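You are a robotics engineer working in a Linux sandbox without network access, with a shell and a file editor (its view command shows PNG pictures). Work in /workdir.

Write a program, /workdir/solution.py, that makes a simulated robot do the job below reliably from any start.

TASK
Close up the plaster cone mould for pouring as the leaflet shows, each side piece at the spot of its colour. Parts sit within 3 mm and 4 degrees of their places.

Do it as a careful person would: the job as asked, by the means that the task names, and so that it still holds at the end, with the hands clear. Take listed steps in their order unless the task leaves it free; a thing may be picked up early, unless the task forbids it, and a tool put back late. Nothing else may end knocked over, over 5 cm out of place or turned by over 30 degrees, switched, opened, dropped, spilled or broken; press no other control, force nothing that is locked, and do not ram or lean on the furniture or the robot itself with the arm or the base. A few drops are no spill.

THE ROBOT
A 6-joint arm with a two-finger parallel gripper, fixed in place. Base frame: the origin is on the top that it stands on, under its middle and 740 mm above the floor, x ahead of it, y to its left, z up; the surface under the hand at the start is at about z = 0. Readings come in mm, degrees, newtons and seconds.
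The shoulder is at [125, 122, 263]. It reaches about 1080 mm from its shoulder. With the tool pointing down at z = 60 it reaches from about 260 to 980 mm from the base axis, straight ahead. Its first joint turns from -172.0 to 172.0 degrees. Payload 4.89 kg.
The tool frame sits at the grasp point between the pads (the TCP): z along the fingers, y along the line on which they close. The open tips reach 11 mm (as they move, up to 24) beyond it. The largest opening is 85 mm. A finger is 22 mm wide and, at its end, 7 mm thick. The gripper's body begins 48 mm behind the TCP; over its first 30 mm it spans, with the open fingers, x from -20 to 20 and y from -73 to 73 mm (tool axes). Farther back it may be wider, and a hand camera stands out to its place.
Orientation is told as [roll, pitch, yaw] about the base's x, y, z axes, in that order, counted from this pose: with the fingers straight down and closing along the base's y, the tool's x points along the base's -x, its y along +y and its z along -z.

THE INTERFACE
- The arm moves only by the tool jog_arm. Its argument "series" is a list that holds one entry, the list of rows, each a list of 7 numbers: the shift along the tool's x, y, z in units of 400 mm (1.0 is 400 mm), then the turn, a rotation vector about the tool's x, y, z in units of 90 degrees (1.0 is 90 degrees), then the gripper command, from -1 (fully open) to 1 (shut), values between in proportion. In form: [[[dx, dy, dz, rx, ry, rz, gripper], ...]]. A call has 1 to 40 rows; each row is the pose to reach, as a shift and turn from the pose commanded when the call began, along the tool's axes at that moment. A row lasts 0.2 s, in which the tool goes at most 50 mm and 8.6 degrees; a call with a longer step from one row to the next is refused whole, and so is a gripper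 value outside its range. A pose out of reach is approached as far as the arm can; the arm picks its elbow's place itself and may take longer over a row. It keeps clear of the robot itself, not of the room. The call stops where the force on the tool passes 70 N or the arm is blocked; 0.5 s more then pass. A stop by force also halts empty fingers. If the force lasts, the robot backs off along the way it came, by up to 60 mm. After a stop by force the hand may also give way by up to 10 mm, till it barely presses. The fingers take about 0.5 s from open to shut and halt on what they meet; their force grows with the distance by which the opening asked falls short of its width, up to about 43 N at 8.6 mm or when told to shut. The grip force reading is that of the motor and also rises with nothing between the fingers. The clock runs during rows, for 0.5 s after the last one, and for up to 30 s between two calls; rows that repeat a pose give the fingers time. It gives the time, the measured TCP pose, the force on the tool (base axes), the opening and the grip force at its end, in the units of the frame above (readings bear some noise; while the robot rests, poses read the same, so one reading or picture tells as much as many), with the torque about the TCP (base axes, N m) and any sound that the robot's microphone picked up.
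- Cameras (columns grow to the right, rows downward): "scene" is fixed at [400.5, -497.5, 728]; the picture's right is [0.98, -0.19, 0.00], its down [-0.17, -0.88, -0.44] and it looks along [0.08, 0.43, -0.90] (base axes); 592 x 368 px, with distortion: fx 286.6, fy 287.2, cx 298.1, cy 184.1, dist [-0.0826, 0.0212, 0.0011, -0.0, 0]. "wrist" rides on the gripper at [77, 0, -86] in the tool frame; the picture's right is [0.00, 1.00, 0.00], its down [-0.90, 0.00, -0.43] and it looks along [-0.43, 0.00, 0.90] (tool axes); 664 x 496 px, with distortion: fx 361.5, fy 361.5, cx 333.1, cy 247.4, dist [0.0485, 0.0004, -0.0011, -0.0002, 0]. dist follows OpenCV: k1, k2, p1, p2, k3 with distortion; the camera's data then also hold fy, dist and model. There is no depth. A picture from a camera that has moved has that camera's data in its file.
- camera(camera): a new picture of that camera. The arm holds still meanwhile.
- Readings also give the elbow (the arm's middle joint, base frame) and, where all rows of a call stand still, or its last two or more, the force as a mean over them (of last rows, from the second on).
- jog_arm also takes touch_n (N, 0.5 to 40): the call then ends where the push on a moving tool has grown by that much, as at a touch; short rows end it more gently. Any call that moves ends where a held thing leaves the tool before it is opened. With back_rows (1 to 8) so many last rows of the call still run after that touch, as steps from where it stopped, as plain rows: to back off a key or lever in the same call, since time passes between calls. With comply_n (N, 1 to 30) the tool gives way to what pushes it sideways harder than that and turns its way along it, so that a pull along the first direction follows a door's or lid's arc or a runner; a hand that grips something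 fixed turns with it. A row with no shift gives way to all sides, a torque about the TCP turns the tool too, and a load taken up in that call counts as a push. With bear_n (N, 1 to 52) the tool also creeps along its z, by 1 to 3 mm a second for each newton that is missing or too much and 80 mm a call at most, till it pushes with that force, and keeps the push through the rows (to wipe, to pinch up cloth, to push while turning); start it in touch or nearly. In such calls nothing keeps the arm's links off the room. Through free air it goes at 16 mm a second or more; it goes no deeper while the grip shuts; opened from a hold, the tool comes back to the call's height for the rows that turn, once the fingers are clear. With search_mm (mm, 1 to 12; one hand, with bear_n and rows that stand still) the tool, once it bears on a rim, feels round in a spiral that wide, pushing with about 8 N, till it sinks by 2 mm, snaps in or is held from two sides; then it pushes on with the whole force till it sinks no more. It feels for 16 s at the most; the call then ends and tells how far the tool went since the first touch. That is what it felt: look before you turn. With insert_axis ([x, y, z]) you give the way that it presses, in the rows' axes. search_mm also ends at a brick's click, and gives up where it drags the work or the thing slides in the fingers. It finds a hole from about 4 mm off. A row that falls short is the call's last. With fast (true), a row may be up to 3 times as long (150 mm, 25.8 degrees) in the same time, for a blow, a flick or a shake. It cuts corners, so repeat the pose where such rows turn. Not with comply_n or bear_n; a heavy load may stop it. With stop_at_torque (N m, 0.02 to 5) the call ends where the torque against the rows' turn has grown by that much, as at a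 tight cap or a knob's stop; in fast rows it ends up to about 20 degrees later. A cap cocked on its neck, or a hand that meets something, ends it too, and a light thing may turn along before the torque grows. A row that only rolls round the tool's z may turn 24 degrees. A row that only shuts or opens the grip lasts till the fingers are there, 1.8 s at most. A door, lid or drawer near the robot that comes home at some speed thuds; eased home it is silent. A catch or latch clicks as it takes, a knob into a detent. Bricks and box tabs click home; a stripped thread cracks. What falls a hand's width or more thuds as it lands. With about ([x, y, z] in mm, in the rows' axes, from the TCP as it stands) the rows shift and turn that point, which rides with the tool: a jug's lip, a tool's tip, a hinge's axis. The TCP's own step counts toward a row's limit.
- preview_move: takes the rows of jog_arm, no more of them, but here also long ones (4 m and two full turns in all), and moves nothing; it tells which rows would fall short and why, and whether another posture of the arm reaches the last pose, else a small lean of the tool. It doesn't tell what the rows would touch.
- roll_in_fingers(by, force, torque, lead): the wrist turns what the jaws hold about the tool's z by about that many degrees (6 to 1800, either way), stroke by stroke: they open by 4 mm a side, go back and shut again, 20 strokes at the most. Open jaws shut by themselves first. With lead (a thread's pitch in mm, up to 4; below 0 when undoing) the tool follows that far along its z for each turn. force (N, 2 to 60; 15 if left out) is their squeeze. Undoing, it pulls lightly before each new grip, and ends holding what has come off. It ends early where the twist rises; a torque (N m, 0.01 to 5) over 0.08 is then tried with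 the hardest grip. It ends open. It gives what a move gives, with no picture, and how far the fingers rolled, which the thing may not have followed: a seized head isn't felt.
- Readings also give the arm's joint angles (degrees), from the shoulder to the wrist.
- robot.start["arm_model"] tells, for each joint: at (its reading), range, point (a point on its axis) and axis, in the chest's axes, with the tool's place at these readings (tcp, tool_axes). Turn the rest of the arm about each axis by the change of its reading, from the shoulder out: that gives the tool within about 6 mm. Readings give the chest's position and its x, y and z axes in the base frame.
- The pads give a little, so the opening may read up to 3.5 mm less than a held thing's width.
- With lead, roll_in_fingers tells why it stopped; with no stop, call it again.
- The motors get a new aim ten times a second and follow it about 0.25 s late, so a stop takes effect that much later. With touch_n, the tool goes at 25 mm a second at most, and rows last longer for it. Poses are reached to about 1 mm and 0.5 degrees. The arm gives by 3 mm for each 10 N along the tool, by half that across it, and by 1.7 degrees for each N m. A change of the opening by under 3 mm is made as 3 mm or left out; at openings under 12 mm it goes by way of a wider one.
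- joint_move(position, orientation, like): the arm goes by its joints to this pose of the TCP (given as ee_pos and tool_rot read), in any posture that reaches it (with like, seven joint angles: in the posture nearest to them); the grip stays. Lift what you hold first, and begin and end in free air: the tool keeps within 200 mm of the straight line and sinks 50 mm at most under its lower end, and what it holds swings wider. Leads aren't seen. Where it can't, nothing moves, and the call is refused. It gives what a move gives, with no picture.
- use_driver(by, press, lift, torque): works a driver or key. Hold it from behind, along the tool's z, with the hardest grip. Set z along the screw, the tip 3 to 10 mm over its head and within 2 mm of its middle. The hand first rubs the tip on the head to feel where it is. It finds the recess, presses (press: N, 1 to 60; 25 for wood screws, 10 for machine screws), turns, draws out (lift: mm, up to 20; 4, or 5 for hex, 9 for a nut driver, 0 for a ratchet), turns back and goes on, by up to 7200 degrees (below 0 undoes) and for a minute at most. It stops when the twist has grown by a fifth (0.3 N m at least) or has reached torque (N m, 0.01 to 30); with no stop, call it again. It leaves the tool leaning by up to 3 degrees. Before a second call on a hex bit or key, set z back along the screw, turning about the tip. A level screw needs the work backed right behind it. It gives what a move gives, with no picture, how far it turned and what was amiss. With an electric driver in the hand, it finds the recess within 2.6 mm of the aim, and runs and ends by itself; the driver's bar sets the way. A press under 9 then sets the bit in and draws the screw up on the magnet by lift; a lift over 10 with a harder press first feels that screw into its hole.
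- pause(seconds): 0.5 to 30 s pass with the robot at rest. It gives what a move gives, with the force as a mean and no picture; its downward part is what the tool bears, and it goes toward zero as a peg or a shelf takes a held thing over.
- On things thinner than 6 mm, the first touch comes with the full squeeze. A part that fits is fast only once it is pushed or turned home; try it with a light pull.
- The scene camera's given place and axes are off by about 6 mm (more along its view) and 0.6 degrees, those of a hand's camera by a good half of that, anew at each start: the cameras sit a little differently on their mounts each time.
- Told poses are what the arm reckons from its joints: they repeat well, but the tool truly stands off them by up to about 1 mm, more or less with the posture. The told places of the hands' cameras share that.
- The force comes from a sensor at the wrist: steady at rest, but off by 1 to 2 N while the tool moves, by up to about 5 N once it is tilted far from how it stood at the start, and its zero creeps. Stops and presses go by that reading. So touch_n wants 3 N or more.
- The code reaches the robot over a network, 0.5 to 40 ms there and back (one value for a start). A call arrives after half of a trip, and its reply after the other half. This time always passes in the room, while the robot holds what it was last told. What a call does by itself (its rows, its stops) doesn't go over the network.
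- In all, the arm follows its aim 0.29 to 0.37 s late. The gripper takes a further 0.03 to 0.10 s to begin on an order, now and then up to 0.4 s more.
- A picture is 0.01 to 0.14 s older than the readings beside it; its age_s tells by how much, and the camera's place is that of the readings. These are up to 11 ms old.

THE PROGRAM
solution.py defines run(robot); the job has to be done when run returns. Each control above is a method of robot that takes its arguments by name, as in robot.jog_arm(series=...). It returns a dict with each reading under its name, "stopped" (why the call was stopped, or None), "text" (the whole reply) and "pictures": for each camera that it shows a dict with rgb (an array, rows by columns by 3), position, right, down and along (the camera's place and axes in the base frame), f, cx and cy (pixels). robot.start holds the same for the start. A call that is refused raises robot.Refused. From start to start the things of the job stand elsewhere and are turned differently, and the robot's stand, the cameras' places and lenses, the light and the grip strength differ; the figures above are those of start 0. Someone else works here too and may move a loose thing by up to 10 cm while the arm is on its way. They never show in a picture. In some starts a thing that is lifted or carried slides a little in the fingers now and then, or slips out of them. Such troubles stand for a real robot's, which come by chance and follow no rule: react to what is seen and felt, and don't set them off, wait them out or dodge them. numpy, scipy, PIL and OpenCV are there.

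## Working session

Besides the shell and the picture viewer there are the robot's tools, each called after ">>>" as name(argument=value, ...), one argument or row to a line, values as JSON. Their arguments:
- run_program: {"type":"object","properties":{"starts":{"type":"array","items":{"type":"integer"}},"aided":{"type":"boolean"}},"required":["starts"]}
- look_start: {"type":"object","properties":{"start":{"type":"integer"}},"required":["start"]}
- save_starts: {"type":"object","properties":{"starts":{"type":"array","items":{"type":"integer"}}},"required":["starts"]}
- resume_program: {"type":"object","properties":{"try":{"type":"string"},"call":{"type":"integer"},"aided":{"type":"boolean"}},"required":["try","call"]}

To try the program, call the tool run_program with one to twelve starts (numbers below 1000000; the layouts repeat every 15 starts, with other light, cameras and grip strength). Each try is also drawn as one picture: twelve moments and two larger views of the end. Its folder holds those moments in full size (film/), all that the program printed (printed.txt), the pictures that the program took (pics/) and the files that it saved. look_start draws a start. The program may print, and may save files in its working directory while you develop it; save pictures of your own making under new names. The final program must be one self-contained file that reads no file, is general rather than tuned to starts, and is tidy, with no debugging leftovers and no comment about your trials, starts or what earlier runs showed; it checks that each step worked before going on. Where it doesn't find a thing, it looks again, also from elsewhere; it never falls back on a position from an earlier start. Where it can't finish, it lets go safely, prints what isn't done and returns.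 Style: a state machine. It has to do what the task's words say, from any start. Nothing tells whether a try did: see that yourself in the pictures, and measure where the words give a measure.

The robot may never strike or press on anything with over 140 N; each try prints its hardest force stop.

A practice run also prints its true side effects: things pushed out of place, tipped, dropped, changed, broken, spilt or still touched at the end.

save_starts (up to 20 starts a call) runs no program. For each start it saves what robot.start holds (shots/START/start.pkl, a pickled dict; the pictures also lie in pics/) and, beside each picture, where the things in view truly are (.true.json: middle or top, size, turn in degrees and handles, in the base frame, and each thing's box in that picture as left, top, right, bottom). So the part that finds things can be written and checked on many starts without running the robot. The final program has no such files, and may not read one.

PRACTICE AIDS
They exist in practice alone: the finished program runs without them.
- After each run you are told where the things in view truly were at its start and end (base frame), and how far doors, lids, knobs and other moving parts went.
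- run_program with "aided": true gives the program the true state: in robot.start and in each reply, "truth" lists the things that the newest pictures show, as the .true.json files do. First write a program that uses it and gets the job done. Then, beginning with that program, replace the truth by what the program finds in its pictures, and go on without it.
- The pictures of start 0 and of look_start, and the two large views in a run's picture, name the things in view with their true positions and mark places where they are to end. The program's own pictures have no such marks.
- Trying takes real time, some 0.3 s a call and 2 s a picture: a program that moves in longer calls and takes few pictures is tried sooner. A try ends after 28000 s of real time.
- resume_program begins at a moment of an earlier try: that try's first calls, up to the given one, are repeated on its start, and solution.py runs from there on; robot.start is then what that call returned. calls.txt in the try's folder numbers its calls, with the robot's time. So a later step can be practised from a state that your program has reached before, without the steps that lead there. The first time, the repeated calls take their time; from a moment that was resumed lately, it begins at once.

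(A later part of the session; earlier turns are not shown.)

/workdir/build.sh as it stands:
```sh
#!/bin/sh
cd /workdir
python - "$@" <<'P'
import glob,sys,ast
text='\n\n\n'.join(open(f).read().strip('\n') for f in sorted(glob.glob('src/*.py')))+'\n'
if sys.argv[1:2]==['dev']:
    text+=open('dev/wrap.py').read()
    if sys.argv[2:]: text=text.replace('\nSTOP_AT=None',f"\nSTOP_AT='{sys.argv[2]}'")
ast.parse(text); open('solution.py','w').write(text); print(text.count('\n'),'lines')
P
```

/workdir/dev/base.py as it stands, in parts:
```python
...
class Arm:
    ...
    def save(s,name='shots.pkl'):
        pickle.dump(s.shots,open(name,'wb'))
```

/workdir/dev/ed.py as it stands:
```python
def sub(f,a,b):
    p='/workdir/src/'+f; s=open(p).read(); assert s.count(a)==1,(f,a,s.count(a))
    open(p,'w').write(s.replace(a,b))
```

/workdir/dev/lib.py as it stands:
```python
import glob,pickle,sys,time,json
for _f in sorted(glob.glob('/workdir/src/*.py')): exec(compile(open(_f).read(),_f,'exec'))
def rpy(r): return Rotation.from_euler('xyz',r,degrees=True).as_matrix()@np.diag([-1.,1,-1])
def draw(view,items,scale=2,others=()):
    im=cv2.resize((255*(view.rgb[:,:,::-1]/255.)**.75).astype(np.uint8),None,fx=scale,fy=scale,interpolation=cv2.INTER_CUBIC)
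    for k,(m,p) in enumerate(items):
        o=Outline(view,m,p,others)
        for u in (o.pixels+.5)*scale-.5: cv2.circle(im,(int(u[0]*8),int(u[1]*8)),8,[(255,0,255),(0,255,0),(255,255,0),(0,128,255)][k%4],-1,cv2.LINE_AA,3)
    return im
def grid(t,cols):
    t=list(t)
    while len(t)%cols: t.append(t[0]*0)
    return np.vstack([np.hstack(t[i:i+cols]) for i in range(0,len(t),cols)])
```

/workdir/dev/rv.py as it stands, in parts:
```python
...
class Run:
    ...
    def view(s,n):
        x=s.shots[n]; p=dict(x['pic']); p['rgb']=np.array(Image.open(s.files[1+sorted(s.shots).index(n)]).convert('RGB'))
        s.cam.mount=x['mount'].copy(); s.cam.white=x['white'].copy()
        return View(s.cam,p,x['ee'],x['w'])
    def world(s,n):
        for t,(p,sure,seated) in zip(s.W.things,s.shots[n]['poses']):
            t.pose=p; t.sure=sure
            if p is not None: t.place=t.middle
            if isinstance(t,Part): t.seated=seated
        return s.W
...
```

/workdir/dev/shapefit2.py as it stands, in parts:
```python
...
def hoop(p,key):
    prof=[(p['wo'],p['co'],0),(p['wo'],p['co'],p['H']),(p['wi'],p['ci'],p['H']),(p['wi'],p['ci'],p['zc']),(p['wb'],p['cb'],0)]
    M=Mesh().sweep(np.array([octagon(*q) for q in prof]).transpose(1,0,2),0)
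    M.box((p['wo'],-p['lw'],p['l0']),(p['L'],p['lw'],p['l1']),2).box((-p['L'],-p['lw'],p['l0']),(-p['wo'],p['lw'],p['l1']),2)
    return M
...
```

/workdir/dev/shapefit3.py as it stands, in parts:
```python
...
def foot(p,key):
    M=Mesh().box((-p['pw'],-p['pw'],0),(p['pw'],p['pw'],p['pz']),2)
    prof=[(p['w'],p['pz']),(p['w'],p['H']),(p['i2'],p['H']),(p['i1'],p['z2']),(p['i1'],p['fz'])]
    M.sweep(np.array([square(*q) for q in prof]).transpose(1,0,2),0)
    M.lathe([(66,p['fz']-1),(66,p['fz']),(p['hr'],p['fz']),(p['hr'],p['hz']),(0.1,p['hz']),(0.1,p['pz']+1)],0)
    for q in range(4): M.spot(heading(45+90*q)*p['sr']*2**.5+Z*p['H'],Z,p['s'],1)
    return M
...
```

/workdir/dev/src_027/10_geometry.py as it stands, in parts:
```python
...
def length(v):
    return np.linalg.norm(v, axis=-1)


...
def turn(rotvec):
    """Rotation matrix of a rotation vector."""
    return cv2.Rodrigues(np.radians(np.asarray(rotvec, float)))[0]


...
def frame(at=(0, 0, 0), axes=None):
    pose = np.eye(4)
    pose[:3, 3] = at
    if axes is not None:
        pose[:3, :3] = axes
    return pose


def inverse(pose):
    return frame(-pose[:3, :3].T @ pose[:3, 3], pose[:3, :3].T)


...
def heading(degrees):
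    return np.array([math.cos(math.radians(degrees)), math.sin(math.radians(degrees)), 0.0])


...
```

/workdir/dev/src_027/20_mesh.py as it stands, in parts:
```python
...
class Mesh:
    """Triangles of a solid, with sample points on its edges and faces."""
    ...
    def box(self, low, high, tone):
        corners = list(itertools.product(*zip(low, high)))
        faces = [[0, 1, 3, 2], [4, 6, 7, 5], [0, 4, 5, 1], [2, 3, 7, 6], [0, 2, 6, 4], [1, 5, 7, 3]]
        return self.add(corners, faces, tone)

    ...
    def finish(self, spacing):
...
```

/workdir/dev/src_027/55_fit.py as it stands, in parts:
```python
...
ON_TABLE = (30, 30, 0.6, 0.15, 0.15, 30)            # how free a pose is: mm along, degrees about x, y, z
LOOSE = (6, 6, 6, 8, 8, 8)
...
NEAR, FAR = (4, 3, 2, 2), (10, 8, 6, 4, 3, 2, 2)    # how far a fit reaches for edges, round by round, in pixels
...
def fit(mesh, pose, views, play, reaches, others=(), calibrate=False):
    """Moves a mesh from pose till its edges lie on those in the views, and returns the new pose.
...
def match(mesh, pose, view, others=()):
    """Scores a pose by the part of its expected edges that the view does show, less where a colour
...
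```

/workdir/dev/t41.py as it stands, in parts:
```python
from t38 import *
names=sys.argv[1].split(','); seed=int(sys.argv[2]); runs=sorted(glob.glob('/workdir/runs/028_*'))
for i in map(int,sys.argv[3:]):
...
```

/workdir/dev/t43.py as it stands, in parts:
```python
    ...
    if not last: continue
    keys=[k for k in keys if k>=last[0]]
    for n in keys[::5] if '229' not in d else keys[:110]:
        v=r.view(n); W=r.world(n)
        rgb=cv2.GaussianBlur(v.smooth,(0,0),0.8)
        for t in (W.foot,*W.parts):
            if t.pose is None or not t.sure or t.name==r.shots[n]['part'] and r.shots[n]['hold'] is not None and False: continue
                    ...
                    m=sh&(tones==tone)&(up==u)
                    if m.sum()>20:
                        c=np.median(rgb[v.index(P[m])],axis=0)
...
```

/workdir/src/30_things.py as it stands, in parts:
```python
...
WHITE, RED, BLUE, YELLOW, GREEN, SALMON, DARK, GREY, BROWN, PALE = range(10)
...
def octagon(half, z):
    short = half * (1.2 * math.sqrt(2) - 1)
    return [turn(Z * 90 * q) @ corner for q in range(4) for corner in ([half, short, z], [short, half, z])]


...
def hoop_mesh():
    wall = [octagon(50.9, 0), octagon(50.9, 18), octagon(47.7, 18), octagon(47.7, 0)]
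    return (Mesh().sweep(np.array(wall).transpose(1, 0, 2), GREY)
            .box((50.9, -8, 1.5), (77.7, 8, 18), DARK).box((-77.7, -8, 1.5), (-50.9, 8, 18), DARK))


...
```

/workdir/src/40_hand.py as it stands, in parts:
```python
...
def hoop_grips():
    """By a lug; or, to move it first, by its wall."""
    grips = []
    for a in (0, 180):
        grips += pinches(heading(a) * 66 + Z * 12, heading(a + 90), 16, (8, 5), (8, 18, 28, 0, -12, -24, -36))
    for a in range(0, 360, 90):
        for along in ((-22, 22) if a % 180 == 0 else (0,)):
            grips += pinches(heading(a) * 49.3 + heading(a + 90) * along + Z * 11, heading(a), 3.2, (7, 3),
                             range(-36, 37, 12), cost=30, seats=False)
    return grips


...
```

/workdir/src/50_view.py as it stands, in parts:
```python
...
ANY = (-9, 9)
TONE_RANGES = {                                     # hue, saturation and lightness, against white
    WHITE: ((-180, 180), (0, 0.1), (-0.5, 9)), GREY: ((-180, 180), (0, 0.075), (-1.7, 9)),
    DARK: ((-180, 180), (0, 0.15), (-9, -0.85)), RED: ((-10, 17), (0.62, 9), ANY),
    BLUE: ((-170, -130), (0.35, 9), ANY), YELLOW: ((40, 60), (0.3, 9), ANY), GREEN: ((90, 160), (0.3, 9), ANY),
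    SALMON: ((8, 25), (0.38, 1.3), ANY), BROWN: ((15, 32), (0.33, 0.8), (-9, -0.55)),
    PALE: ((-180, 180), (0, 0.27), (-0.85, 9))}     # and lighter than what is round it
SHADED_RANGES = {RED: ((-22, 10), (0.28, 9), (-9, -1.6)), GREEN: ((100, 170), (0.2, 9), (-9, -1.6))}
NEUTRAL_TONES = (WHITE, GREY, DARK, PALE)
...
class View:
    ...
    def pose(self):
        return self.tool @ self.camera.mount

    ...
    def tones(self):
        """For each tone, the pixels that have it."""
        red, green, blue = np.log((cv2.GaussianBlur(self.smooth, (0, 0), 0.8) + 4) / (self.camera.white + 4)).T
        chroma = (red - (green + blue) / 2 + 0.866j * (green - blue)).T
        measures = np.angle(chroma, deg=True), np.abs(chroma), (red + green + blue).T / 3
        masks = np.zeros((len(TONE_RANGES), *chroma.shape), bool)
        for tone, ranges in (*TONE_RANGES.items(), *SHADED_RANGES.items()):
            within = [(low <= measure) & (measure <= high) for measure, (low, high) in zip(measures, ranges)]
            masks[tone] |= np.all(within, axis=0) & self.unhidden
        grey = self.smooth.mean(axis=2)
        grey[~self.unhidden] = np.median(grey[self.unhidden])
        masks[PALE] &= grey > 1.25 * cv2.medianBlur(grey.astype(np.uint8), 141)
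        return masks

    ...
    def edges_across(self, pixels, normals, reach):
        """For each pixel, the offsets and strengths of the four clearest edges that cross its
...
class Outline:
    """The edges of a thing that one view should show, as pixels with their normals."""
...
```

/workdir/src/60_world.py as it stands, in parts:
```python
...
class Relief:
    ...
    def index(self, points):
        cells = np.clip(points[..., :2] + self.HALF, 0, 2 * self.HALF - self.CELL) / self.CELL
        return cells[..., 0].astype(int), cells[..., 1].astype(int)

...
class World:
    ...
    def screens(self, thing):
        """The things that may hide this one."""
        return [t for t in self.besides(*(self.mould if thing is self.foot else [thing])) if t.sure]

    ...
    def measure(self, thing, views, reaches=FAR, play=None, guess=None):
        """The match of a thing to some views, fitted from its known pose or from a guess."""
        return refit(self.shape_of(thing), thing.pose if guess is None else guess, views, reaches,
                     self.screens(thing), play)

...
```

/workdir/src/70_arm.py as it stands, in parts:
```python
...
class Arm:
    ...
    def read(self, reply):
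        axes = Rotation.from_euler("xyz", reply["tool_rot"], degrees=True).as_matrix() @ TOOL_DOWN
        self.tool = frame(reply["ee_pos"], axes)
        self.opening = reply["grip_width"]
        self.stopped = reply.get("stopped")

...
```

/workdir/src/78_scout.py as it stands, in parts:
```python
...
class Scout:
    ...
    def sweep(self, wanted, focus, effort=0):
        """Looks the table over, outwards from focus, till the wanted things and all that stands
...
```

View /workdir/dev/img/z.png

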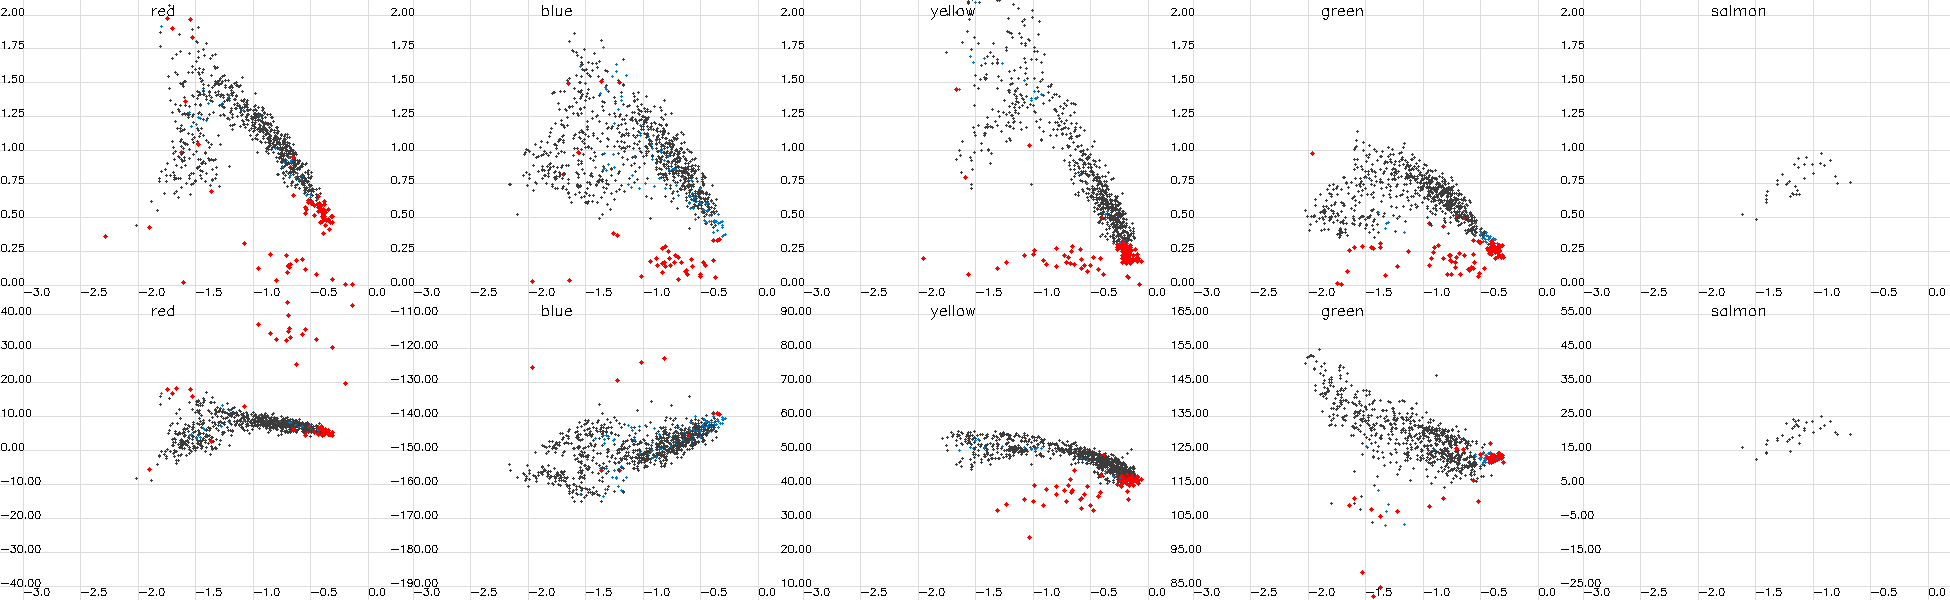

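```bash
cd /workdir/dev && grep -n 'block\|plaster' ../runs/031_start229/log.txt | head -8 | cut -c1-160; sed -e 's/for t in (W.foot,\*W.parts):/for t in (W.parts[0],W.clutter[0],W.parts[-1]):/' -e 's/m.sum()>20/m.sum()>6/' -e "s/keys\[::5\] if '229' not in d else keys\[:110\]/keys[:24:2]+keys[24::12]/" -e 's/keys=\[k for k in keys if k>=last\[0\]\]/keys=keys[keys.index(last[0])-10:]/' t43.py > t45.py && (python t45.py /tmp/d1.npy '031_*' '030_*' &) ; python t45.py /tmp/d2.npy '028_*' '027_*' '026_*'; sleep 25; sed -e 's#/tmp/c#/tmp/d#' -e "s/^names=.*/names={2:'blue',5:'salmon',8:'brown'}/" -e 's/5:15}/5:15,8:25}/' -e '/^for s in/,$d' t44.py > t46.py && python t46.py
```

```text
9:[ 35    72s]    search plaster cone e0 0.93 [870.2 -11.4  48.6] tilt 0 
12:[ 37    86s]    search plaster cone e0 0.96 [970.3  39.   48.6] tilt 0 
32:[ 61   176s]    search block e0 0.84 [ 770.2 -434.7   15.9] tilt 0  true [770.0, -435.0, 16.0] 0.0 0
43:[ 75   207s]        plaster cone [870.2 -11.4  48.6] yaw 6.3 tilt 0.0
44:[ 75   207s]        plaster cone [970.3  39.   48.6] yaw -0.2 tilt 0.0
```

View /workdir/dev/img/z.png

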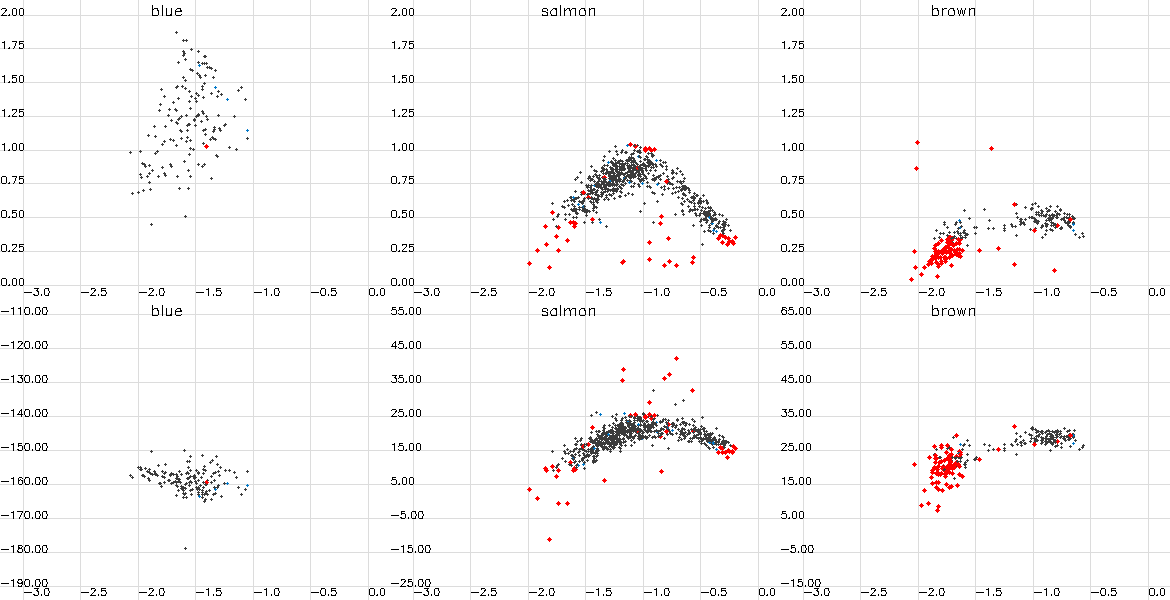

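```bash
cd /workdir/dev && python - <<'E'
from ed import sub
sub('50_view.py','''TONE_RANGES = {                                     # hue, saturation and lightness, against white
    WHITE: ((-180, 180), (0, 0.1), (-0.5, 9)), GREY: ((-180, 180), (0, 0.075), (-1.7, 9)),
    DARK: ((-180, 180), (0, 0.15), (-9, -0.85)), RED: ((-10, 17), (0.62, 9), ANY),
    BLUE: ((-170, -130), (0.35, 9), ANY), YELLOW: ((40, 60), (0.3, 9), ANY), GREEN: ((90, 160), (0.3, 9), ANY),
    SALMON: ((8, 25), (0.38, 1.3), ANY), BROWN: ((15, 32), (0.33, 0.8), (-9, -0.55)),
''','''TONE_RANGES = {                                     # hue, saturation and lightness, against white
    WHITE: ((-180, 180), (0, 0.1), (-0.5, 9)), GREY: ((-180, 180), (0, 0.075), (-1.7, 9)),
    DARK: ((-180, 180), (0, 0.15), (-9, -0.85)), RED: ((-10, 20), (0.62, 9), ANY),
    BLUE: ((-170, -130), (0.4, 9), ANY), YELLOW: ((36, 60), (0.5, 9), ANY), GREEN: ((90, 160), (0.3, 9), ANY),
    SALMON: ((8, 26.5), (0.42, 1.4), ANY), BROWN: ((15, 32.5), (0.36, 0.9), (-9, -0.35)),
''')
sub('50_view.py','''        """For each tone, the pixels that have it."""''','''        """For each tone, the pixels that have it. Bright light washes colours out, so their saturation
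        counts the more the nearer they are to white."""''')
sub('50_view.py','''        measures = np.angle(chroma, deg=True), np.abs(chroma), (red + green + blue).T / 3
''','''        hue, saturation, lightness = np.angle(chroma, deg=True), np.abs(chroma), (red + green + blue).T / 3
        purity = saturation / np.clip(0.05 - lightness, 0.18, 1)
''')
sub('50_view.py','''            within = [(low <= measure)''','''            measures = hue, saturation if tone in NEUTRAL_TONES else purity, lightness
            within = [(low <= measure)''')
sub('30_things.py','''.box((50.9, -8, 1.5), (77.7, 8, 18), DARK).box((-77.7, -8, 1.5), (-50.9, 8, 18), DARK))''','''.box((50.9, -9, 1.5), (77.7, 9, 18), DARK).box((-77.7, -9, 1.5), (-50.9, 9, 18), DARK))''')
sub('40_hand.py','''heading(a + 90), 16, (8, 5)''','''heading(a + 90), 18, (8, 5)''')
E
cd .. && ./build.sh dev && cd dev && python rv.py 031_start228 273 275 277 283 && cp img/z.png img/a.png; cat > t47.py <<'E'
from rv import *
ims=[]
for run,n in (('031_start229',117),('031_start229',285),('031_start229',161),('031_start227',200),('031_start224',100),('028_start206',140)):
    r=Run(run); n=min(r.shots,key=lambda k:abs(k-n)); v=r.view(n); im=v.rgb//2
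    for t,c in ((BROWN,(120,70,20)),(SALMON,(255,150,150)),(RED,(255,0,0)),(BLUE,(0,80,255)),(YELLOW,(255,255,0)),(GREEN,(0,255,0))): im[v.tones[t]]=c
    ims.append(im)
Image.fromarray(np.vstack([np.hstack(ims[:3]),np.hstack(ims[3:])])).save('img/z.png')
E
python t47.py
```

```text
2040 lines
```

View /workdir/dev/img/z.png

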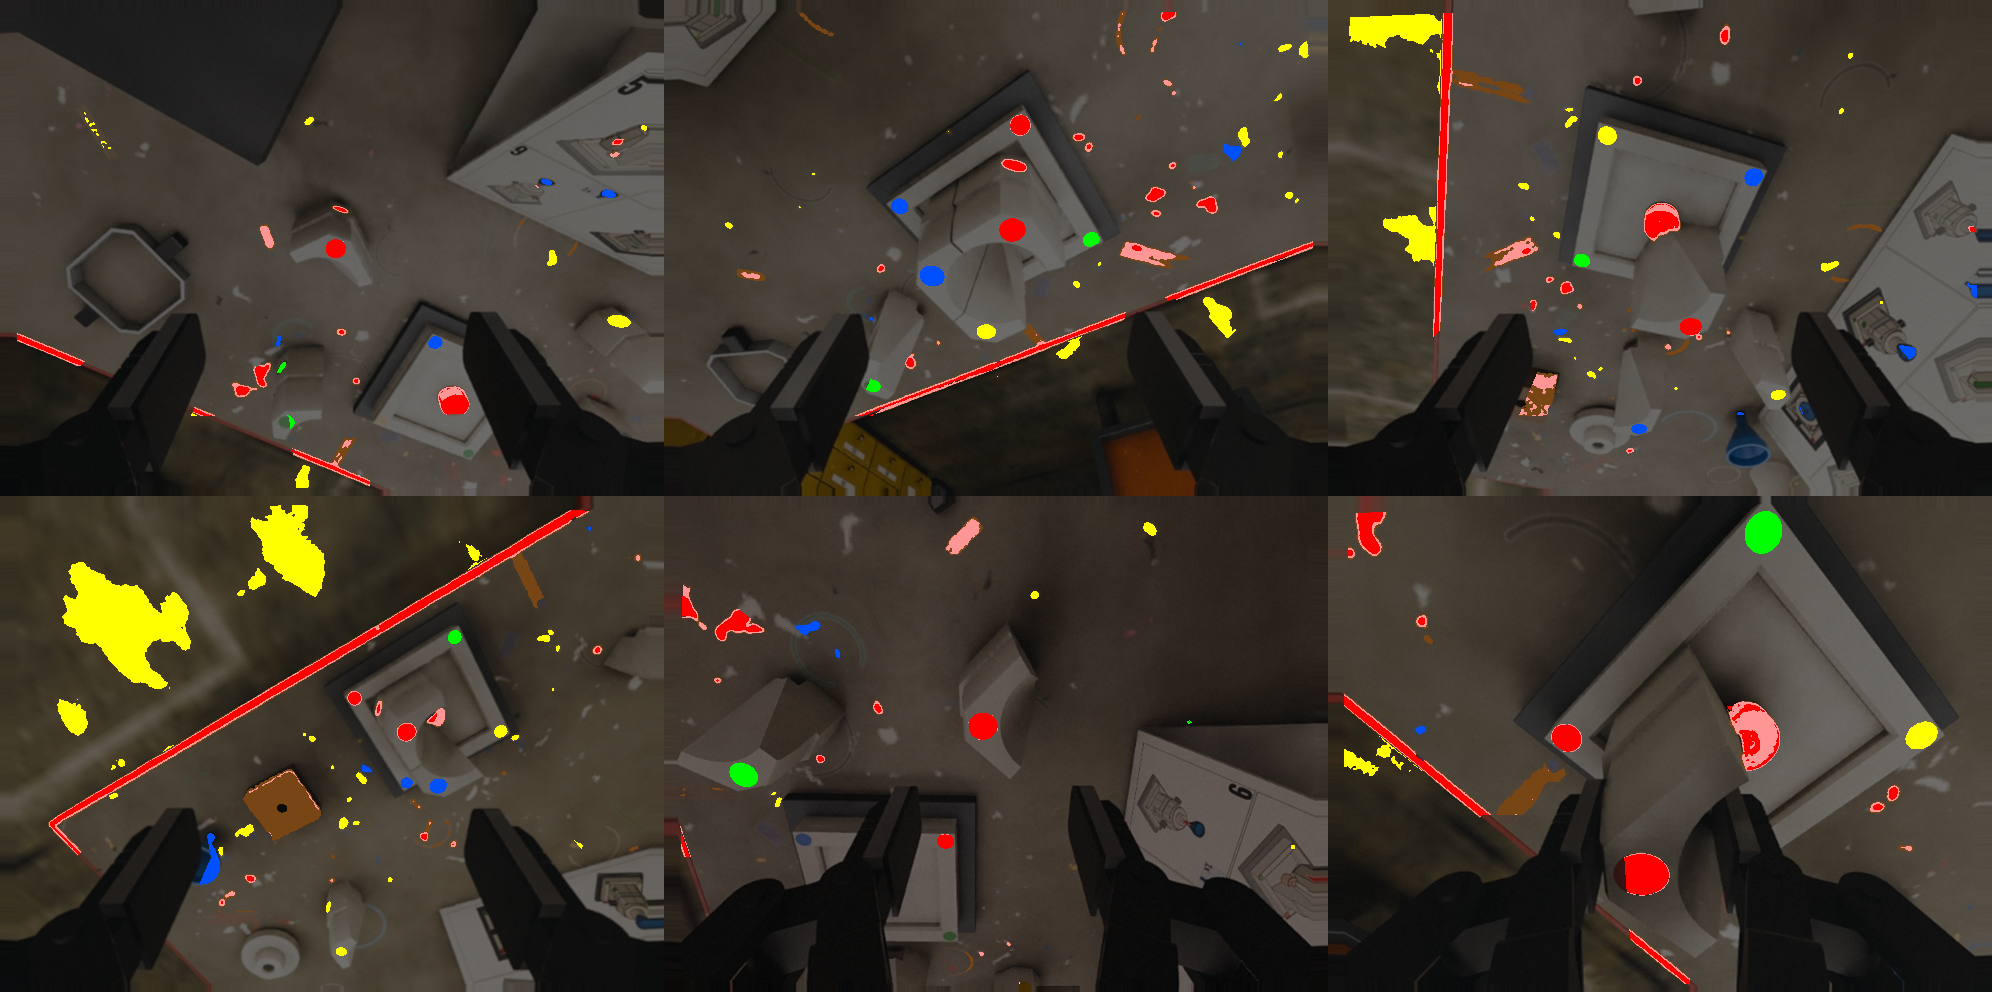

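View /workdir/dev/img/a.png

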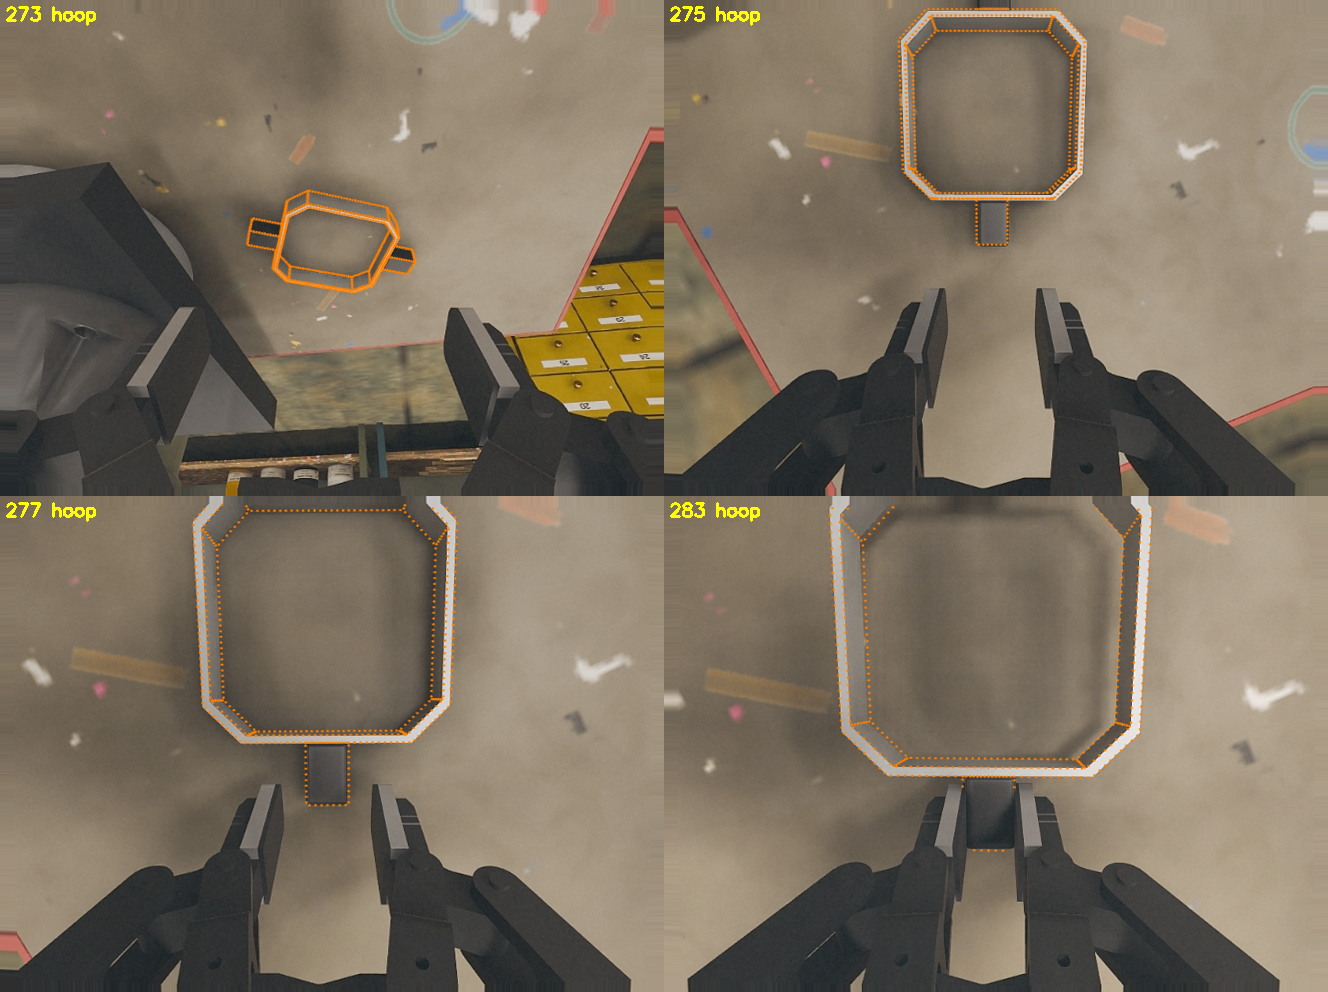

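```bash
cd /workdir/dev && cat > t48.py <<'E'
from rv import *
import re
for d in sorted(glob.glob('/workdir/runs/031_*')+glob.glob('/workdir/runs/028_start20[1-6]')):
    try: r=Run(d)
    except Exception: continue
    ks=[k for k in sorted(r.shots) if r.shots[k]['part']=='hoop' and r.shots[k]['hold'] is not None]
    if not ks or r.shots[ks[0]]['w']<10: continue
    h0=r.shots[ks[0]]['hold']; hold=h0; out=[]
    for n in ks[:16]:
        v=r.view(n); W=r.world(n); m=W.measure(W.hoop,[v],FAR,LOOSE,v.tool@hold)
        if m.share<.3: continue
        hold=inverse(v.tool)@m.pose; y=inverse(hold)[:3,1]
        out.append((m.score,np.degrees(np.arcsin(y[2])),np.degrees(np.arcsin(y[0]))))
    out=np.array(out); print(d[-3:],'score',out[:,0].min().round(2),'roll',out[:,1].min().round(1),out[:,1].max().round(1),'yaw',out[:,2].min().round(1),out[:,2].max().round(1))
E
cat > t49.py <<'E'
"""scores at the seat, with and without the part"""
from rv import *
import re
res=collections.defaultdict(list)
for d in sorted(glob.glob('/workdir/runs/031_*')+glob.glob('/workdir/runs/028_*')):
    try: r=Run(d)
    except Exception: continue
    ks=sorted(r.shots)
    for m in re.finditer(r'\[ *(\d+) +\d+s\]    measure foot n2',open(d+'/log.txt').read()):
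        n=int(m[1]); i=ks.index(n); W=r.world(n); views=[r.view(ks[i-1]),r.view(n)]
        done=[p for p in W.parts if p.seated]; rest=[p for p in W.parts if not p.seated]
        for tag,p in [('there',q) for q in done[-1:]]+[('absent',q) for q in rest[:1]]:
            for v in views:
                s=max((W.measure(p,[v],FAR,LOOSE,W.foot.pose@p.seat@frame(axes=turn(Z*a))) for a in (0,)),key=lambda m:m.score)
                res[p.name,tag].append((s.score,s.share))
for k,v in sorted(res.items()): v=np.array(v); print(k,len(v),np.percentile(v[:,0],(0,10,50,90,100)).round(2).tolist(),'share',np.percentile(v[:,1],(0,50)).round(2).tolist())
E
(python t48.py > /tmp/a.txt 2>&1 &); python t49.py; cat /tmp/a.txt
```

```text
('blue piece', 'absent') 52 [0.05, 0.06, 0.08, 0.09, 0.11] share [0.52, 0.82]
('blue piece', 'there') 56 [0.69, 0.76, 0.83, 0.9, 0.94] share [0.63, 0.86]
('cover', 'absent') 44 [0.22, 0.23, 0.26, 0.31, 0.35] share [0.82, 1.0]
('cover', 'there') 42 [0.66, 0.69, 0.74, 0.79, 0.8] share [0.85, 1.0]
('funnel', 'absent') 42 [0.03, 0.04, 0.05, 0.07, 0.08] share [0.85, 0.89]
('funnel', 'there') 42 [0.94, 0.95, 0.97, 0.97, 0.98] share [0.87, 0.87]
('green piece', 'absent') 56 [0.08, 0.09, 0.11, 0.14, 0.16] share [0.48, 0.74]
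('green piece', 'there') 46 [0.68, 0.77, 0.87, 0.92, 0.95] share [0.48, 0.74]
('hoop', 'absent') 46 [0.25, 0.32, 0.42, 0.49, 0.59] share [0.17, 0.42]
('hoop', 'there') 44 [0.73, 0.74, 0.81, 0.84, 0.87] share [0.29, 0.47]
('red piece', 'absent') 56 [0.04, 0.05, 0.06, 0.09, 0.16] share [0.8, 0.92]
('red piece', 'there') 52 [0.56, 0.73, 0.8, 0.88, 0.92] share [0.87, 0.95]
('tip insert', 'there') 56 [0.83, 0.84, 0.88, 0.91, 0.93] share [0.86, 0.88]
('yellow piece', 'absent') 56 [0.05, 0.06, 0.08, 0.11, 0.18] share [0.5, 0.79]
('yellow piece', 'there') 56 [0.64, 0.75, 0.82, 0.89, 0.92] share [0.47, 0.8]
201 score 0.63 roll 0.3 0.4 yaw 0.1 0.2
202 score 0.57 roll -0.0 0.2 yaw -0.0 0.0
203 score 0.63 roll -0.3 -0.0 yaw 0.1 0.3
204 score 0.58 roll -0.4 -0.3 yaw 0.0 0.1
205 score 0.63 roll -0.1 0.1 yaw -0.2 0.1
206 score 0.6 roll -0.4 -0.3 yaw 0.0 0.2
221 score 0.58 roll -0.2 -0.0 yaw -0.1 0.0
222 score 0.58 roll -0.3 -0.0 yaw 0.0 0.2
223 score 0.54 roll 0.1 0.2 yaw 0.1 0.2
225 score 0.59 roll -0.3 -0.2 yaw -0.2 -0.1
226 score 0.36 roll -6.6 0.0 yaw -1.2 -0.5
227 score 0.47 roll -0.9 -0.2 yaw -0.5 0.1
228 score 0.71 roll -2.2 2.6 yaw 0.1 0.4
231 score 0.62 roll 0.1 0.2 yaw -0.1 -0.1
232 score 0.27 roll -3.4 -0.2 yaw -0.4 1.7
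```

```bash
cd /workdir/dev && cat > t50.py <<'E'
from rv import *
rows=[]
for run,n in (('031_start228',283),('031_start228',277),('031_start221',None)):
    r=Run(run)
    if n is None: n=[k for k in sorted(r.shots) if r.shots[k]['part']=='hoop' and r.shots[k]['hold'] is not None][1]
    v=r.view(n); W=r.world(n); h=W.hoop; x=r.shots[n]
    pose=h.pose
    if x['hold'] is not None:
        hold=x['hold'].copy(); y=inverse(hold)[:3,1]; hold=hold@frame(Z*18)@frame(axes=turn(X*np.degrees(np.arcsin(y[2]))))@frame(-Z*18); pose=v.tool@hold
        pose=fit(h.mesh,pose,[v],(3,3,3,.01,.01,3),FAR)
    o=Outline(v,h.mesh,pose); S=3; im=cv2.resize(v.rgb,None,fx=S,fy=S,interpolation=cv2.INTER_CUBIC)
    for p in o.pixels: cv2.circle(im,tuple(((p+.5)*S-.5).round().astype(int)),1,(255,0,0),-1)
    y1=int(o.pixels[:,1].max()*S)+20; rows.append(im[max(0,y1-560):max(560,y1),330:1660])
Image.fromarray(np.vstack(rows)).save('img/z.png')
E
python t50.py
```

```text
(no output)
```

View /workdir/dev/img/z.png

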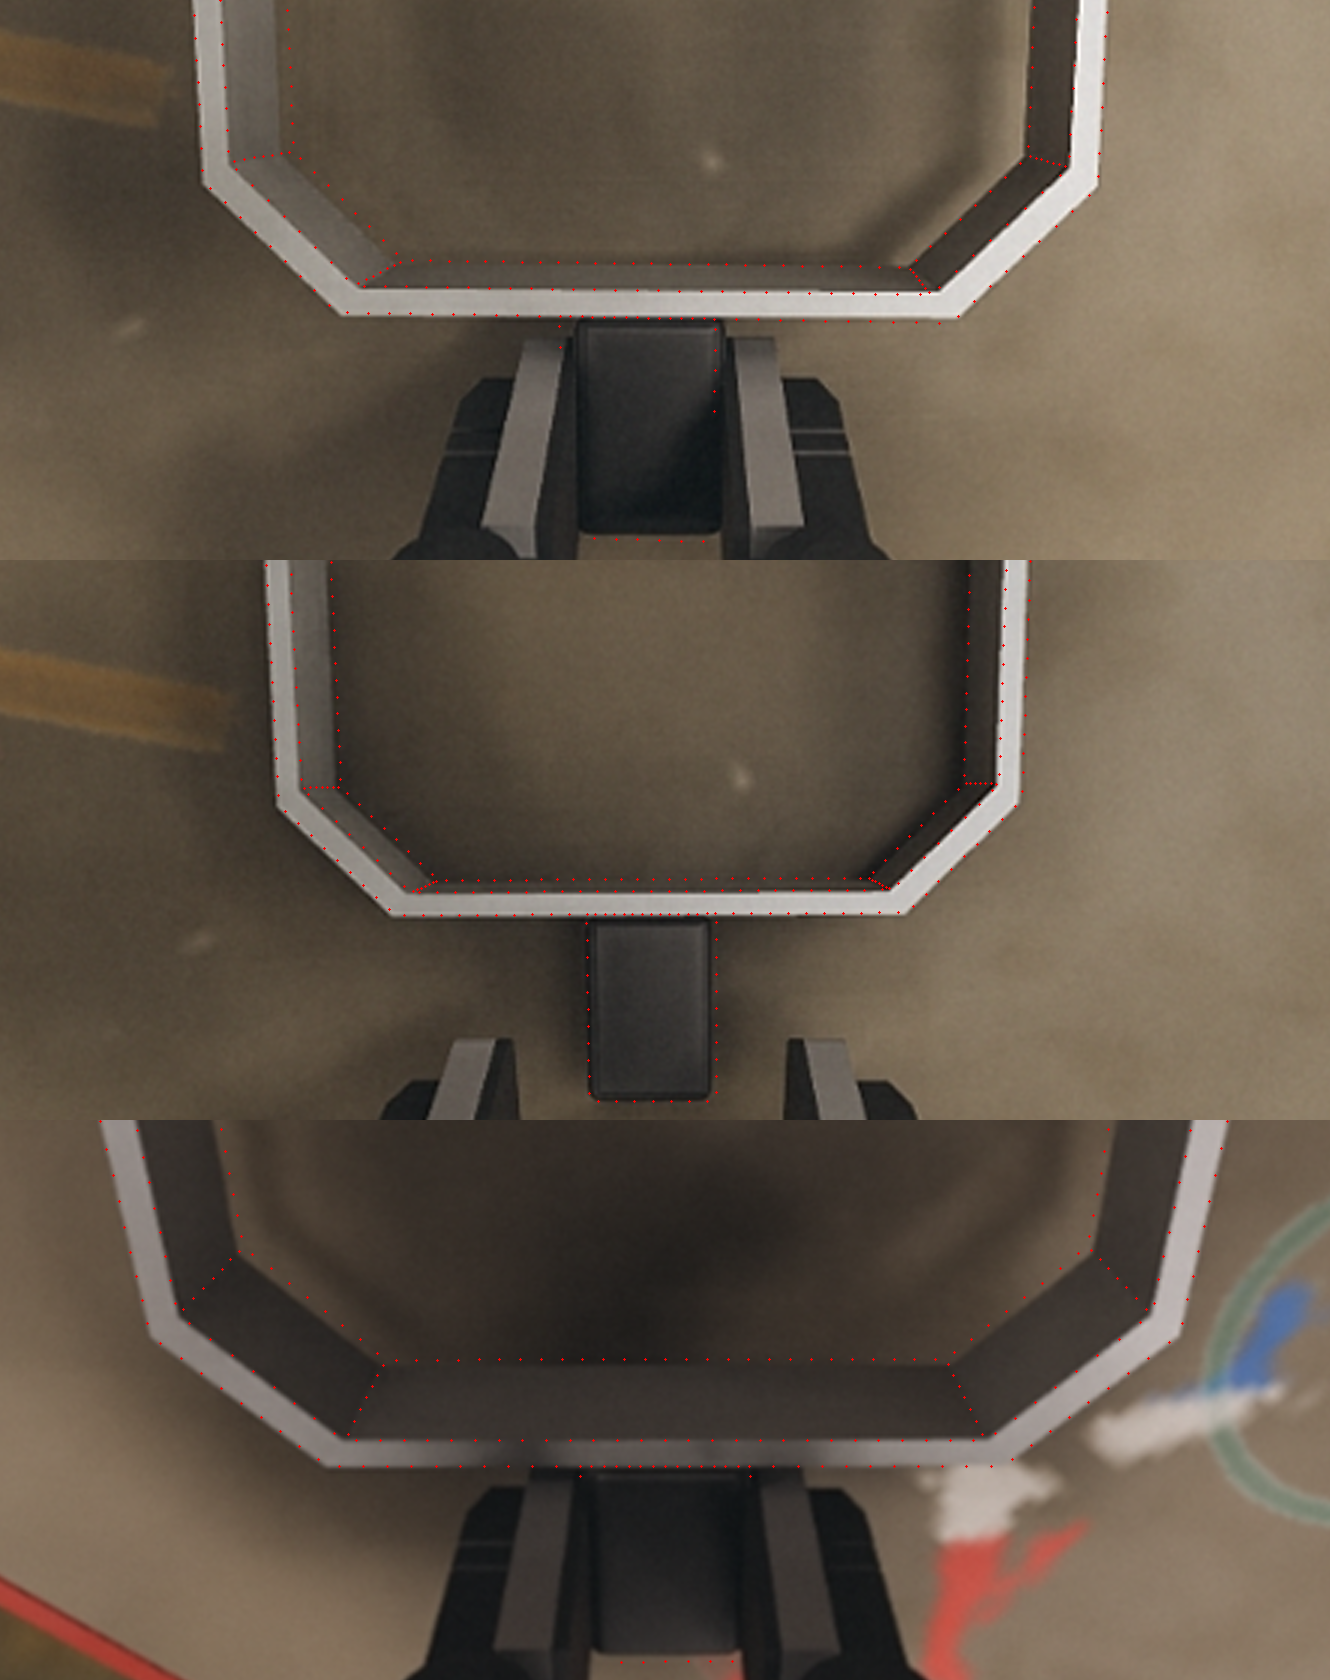

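```bash
cd /workdir/dev && cat > t51.py <<'E'
from rv import *
import copy
cases=[]
for d in sorted(glob.glob('/workdir/runs/031_*')+glob.glob('/workdir/runs/028_start20[1-6]')):
    try: r=Run(d)
    except Exception: continue
    ks=sorted(r.shots); hk=[k for k in ks if r.shots[k]['part']=='hoop' and r.shots[k]['hold'] is not None]
    if not hk: continue
    i=ks.index(hk[0]); j=ks.index(hk[-1])
    for n in [ks[i-3],ks[i-2],ks[i-1],ks[i+1],ks[i+3]]+([ks[j+1],ks[j+2]] if '228' not in d else []):
        v=r.view(n); v.camera=copy.copy(v.camera); W=r.world(n); x=r.shots[n]
        pose=v.tool@x['hold'] if x['hold'] is not None else W.hoop.pose
        others=[copy.copy(t) for t in W.screens(W.hoop) if length(t.middle-W.hoop.middle)<120]
        cases.append((v,pose,others,'hand' if x['hold'] is not None else 'seat' if n>hk[-1] else 'table',d[-3:]))
def mesh_of(p):
    wall=[octagon(p['out'],0),octagon(p['out'],p['h']),octagon(p['in'],p['h']),octagon(p['in2'],p['cz']),octagon(p['in2']+p['cw'],0)]
    return (Mesh().sweep(np.array(wall).transpose(1,0,2),GREY).box((p['out'],-p['lw'],p['lb']),(p['le'],p['lw'],p['lt']),DARK).box((-p['le'],-p['lw'],p['lb']),(-p['out'],p['lw'],p['lt']),DARK)).finish(2.5)
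def smooth(mesh,pose,v,others):
    o=Outline(v,mesh,pose,others); off,st=v.edges_across(o.pixels,o.normals,3)
    return np.average((st**2/(st**2+16)*np.exp(-off**2/1.5)).max(axis=1),weights=o.weights)
def ev(p,full=False):
    m=mesh_of(p); out=[]
    for v,pose,others,kind,run in cases:
        q=fit(m,pose,[v],LOOSE if kind=='hand' else ON_TABLE,(6,4,3,2),others); out.append(match(m,q,v,others).score if full else smooth(m,q,v,others))
    out=np.array(out)
    if full:
        for k in ('table','hand','seat'): print(k,np.percentile(out[[c[3]==k for c in cases]],(0,10,50)).round(2).tolist())
    return out.mean()
p=dict(out=50.9,h=18,cz=2,cw=1.5,le=77.7,lw=9,lb=1.5,lt=18,in2=47.7); p['in']=47.7
steps=dict(cz=1,in2=.3,out=.2,le=.5,lw=.3,lt=.7,h=.5,lb=1); steps['in']=.2
best=ev(p); print(len(cases),best); ev(p,True); t0=time.time()
for it in range(3):
    for k,s in steps.items():
        for sg in (1,-1):
            imp=False
            while time.time()-t0<500:
                q=dict(p); q[k]+=sg*s
                if q['cz']<=0.2: break
                e=ev(q)
                if e<=best+3e-4: break
                best,p,imp=e,q,True
            if imp: break
    print(it,round(best,4),{k:round(v,2) for k,v in p.items()},flush=True)
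ev(p,True)
E
python t51.py
```

```text
110 0.782556797142413
table [0.49, 0.74, 0.82]
hand [0.29, 0.84, 0.88]
seat [0.7, 0.72, 0.78]
0 0.801 {'out': 50.9, 'h': 18, 'cz': 2, 'cw': 1.5, 'le': 76.7, 'lw': 8.4, 'lb': 2.5, 'lt': 18, 'in2': 47.7, 'in': 47.7}
1 0.8069 {'out': 50.9, 'h': 18.5, 'cz': 2, 'cw': 1.5, 'le': 77.2, 'lw': 8.7, 'lb': 3.5, 'lt': 18, 'in2': 47.7, 'in': 47.7}
2 0.8069 {'out': 50.9, 'h': 18.5, 'cz': 2, 'cw': 1.5, 'le': 77.2, 'lw': 8.7, 'lb': 3.5, 'lt': 18, 'in2': 47.7, 'in': 47.7}
table [0.48, 0.76, 0.84]
hand [0.3, 0.86, 0.9]
seat [0.78, 0.82, 0.85]
```

```bash
cd /workdir/dev && python - <<'E'
from ed import sub
sub('30_things.py','''    wall = [octagon(50.9, 0), octagon(50.9, 18), octagon(47.7, 18), octagon(47.7, 0)]
''','''    wall = [octagon(half, z) for half, z in ((50.9, 0), (50.9, 18.3), (47.7, 18.3), (47.7, 2), (49.2, 0))]
''')
sub('30_things.py','''.box((50.9, -9, 1.5), (77.7, 9, 18), DARK).box((-77.7, -9, 1.5), (-50.9, 9, 18), DARK))''','''.box((50.9, -8.7, 3), (77.2, 8.7, 18), DARK).box((-77.2, -8.7, 3), (-50.9, 8.7, 18), DARK))''')
E
cd .. && ./build.sh dev && cd dev && sed -i "s/'yaw',out\[:,2\].min().round(1),out\[:,2\].max().round(1))/'yaw',out[:,2].min().round(1),out[:,2].max().round(1),(out[:,0]*100).astype(int))/" t48.py && (python t48.py > /tmp/a.txt 2>&1 &); python t49.py | grep hoop; cat /tmp/a.txt
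```

```text
2040 lines
('hoop', 'absent') 46 [0.25, 0.33, 0.4, 0.5, 0.58] share [0.2, 0.42]
('hoop', 'there') 44 [0.73, 0.83, 0.86, 0.89, 0.93] share [0.3, 0.46]
201 score 0.84 roll 0.3 0.4 yaw 0.0 0.2 [84 90 88 87 87 87 87 88 90 89 85 84 89]
202 score 0.83 roll -0.1 0.1 yaw -0.0 0.0 [87 92 88 87 90 83 89 84 83 84 83]
203 score 0.85 roll -0.2 -0.1 yaw 0.2 0.3 [91 88 87 91 92 90 94 88 89 84 89]
204 score 0.83 roll -0.4 -0.3 yaw 0.0 0.1 [87 91 89 89 89 88 83 89 88 86 85 87]
205 score 0.87 roll -0.1 0.1 yaw -0.2 0.1 [91 86 90 92 90 88 89 92 88 88 86 90 90 90 90 90]
206 score 0.83 roll -0.4 -0.3 yaw 0.0 0.2 [88 92 92 90 90 91 84 82 83 84]
221 score 0.81 roll -0.1 0.1 yaw -0.1 0.0 [88 90 91 89 90 92 85 81 80 82]
222 score 0.84 roll -0.2 -0.0 yaw 0.0 0.2 [84 88 88 88 87 88 86 85 85 87 84 87 88 89]
223 score 0.78 roll 0.1 0.3 yaw 0.1 0.2 [86 88 89 87 85 84 87 81 80 78 79 77 81]
225 score 0.81 roll -0.3 -0.2 yaw -0.2 -0.1 [92 92 91 89 90 90 89 88 86 89 81 83 82 87]
226 score 0.32 roll -4.1 5.6 yaw -3.3 -0.5 [89 36 32 34 32 49 52 48 50 47 43 64 88 89 89 89]
227 score 0.78 roll -0.5 -0.2 yaw -0.0 0.1 [88 90 88 88 87 88 87 86 78 78 78 82]
228 score 0.86 roll -0.1 0.8 yaw 0.1 0.3 [93 95 95 93 91 87 92 93 91 87 86 86 94 88 87]
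231 score 0.79 roll 0.1 0.2 yaw -0.1 -0.1 [78 90 87 86 87 87 88 87 87 88 89 87 88 87 89]
232 score 0.79 roll -0.5 -0.1 yaw -0.4 -0.2 [88 90 87 87 89 82 90 80 80 79 80]
```

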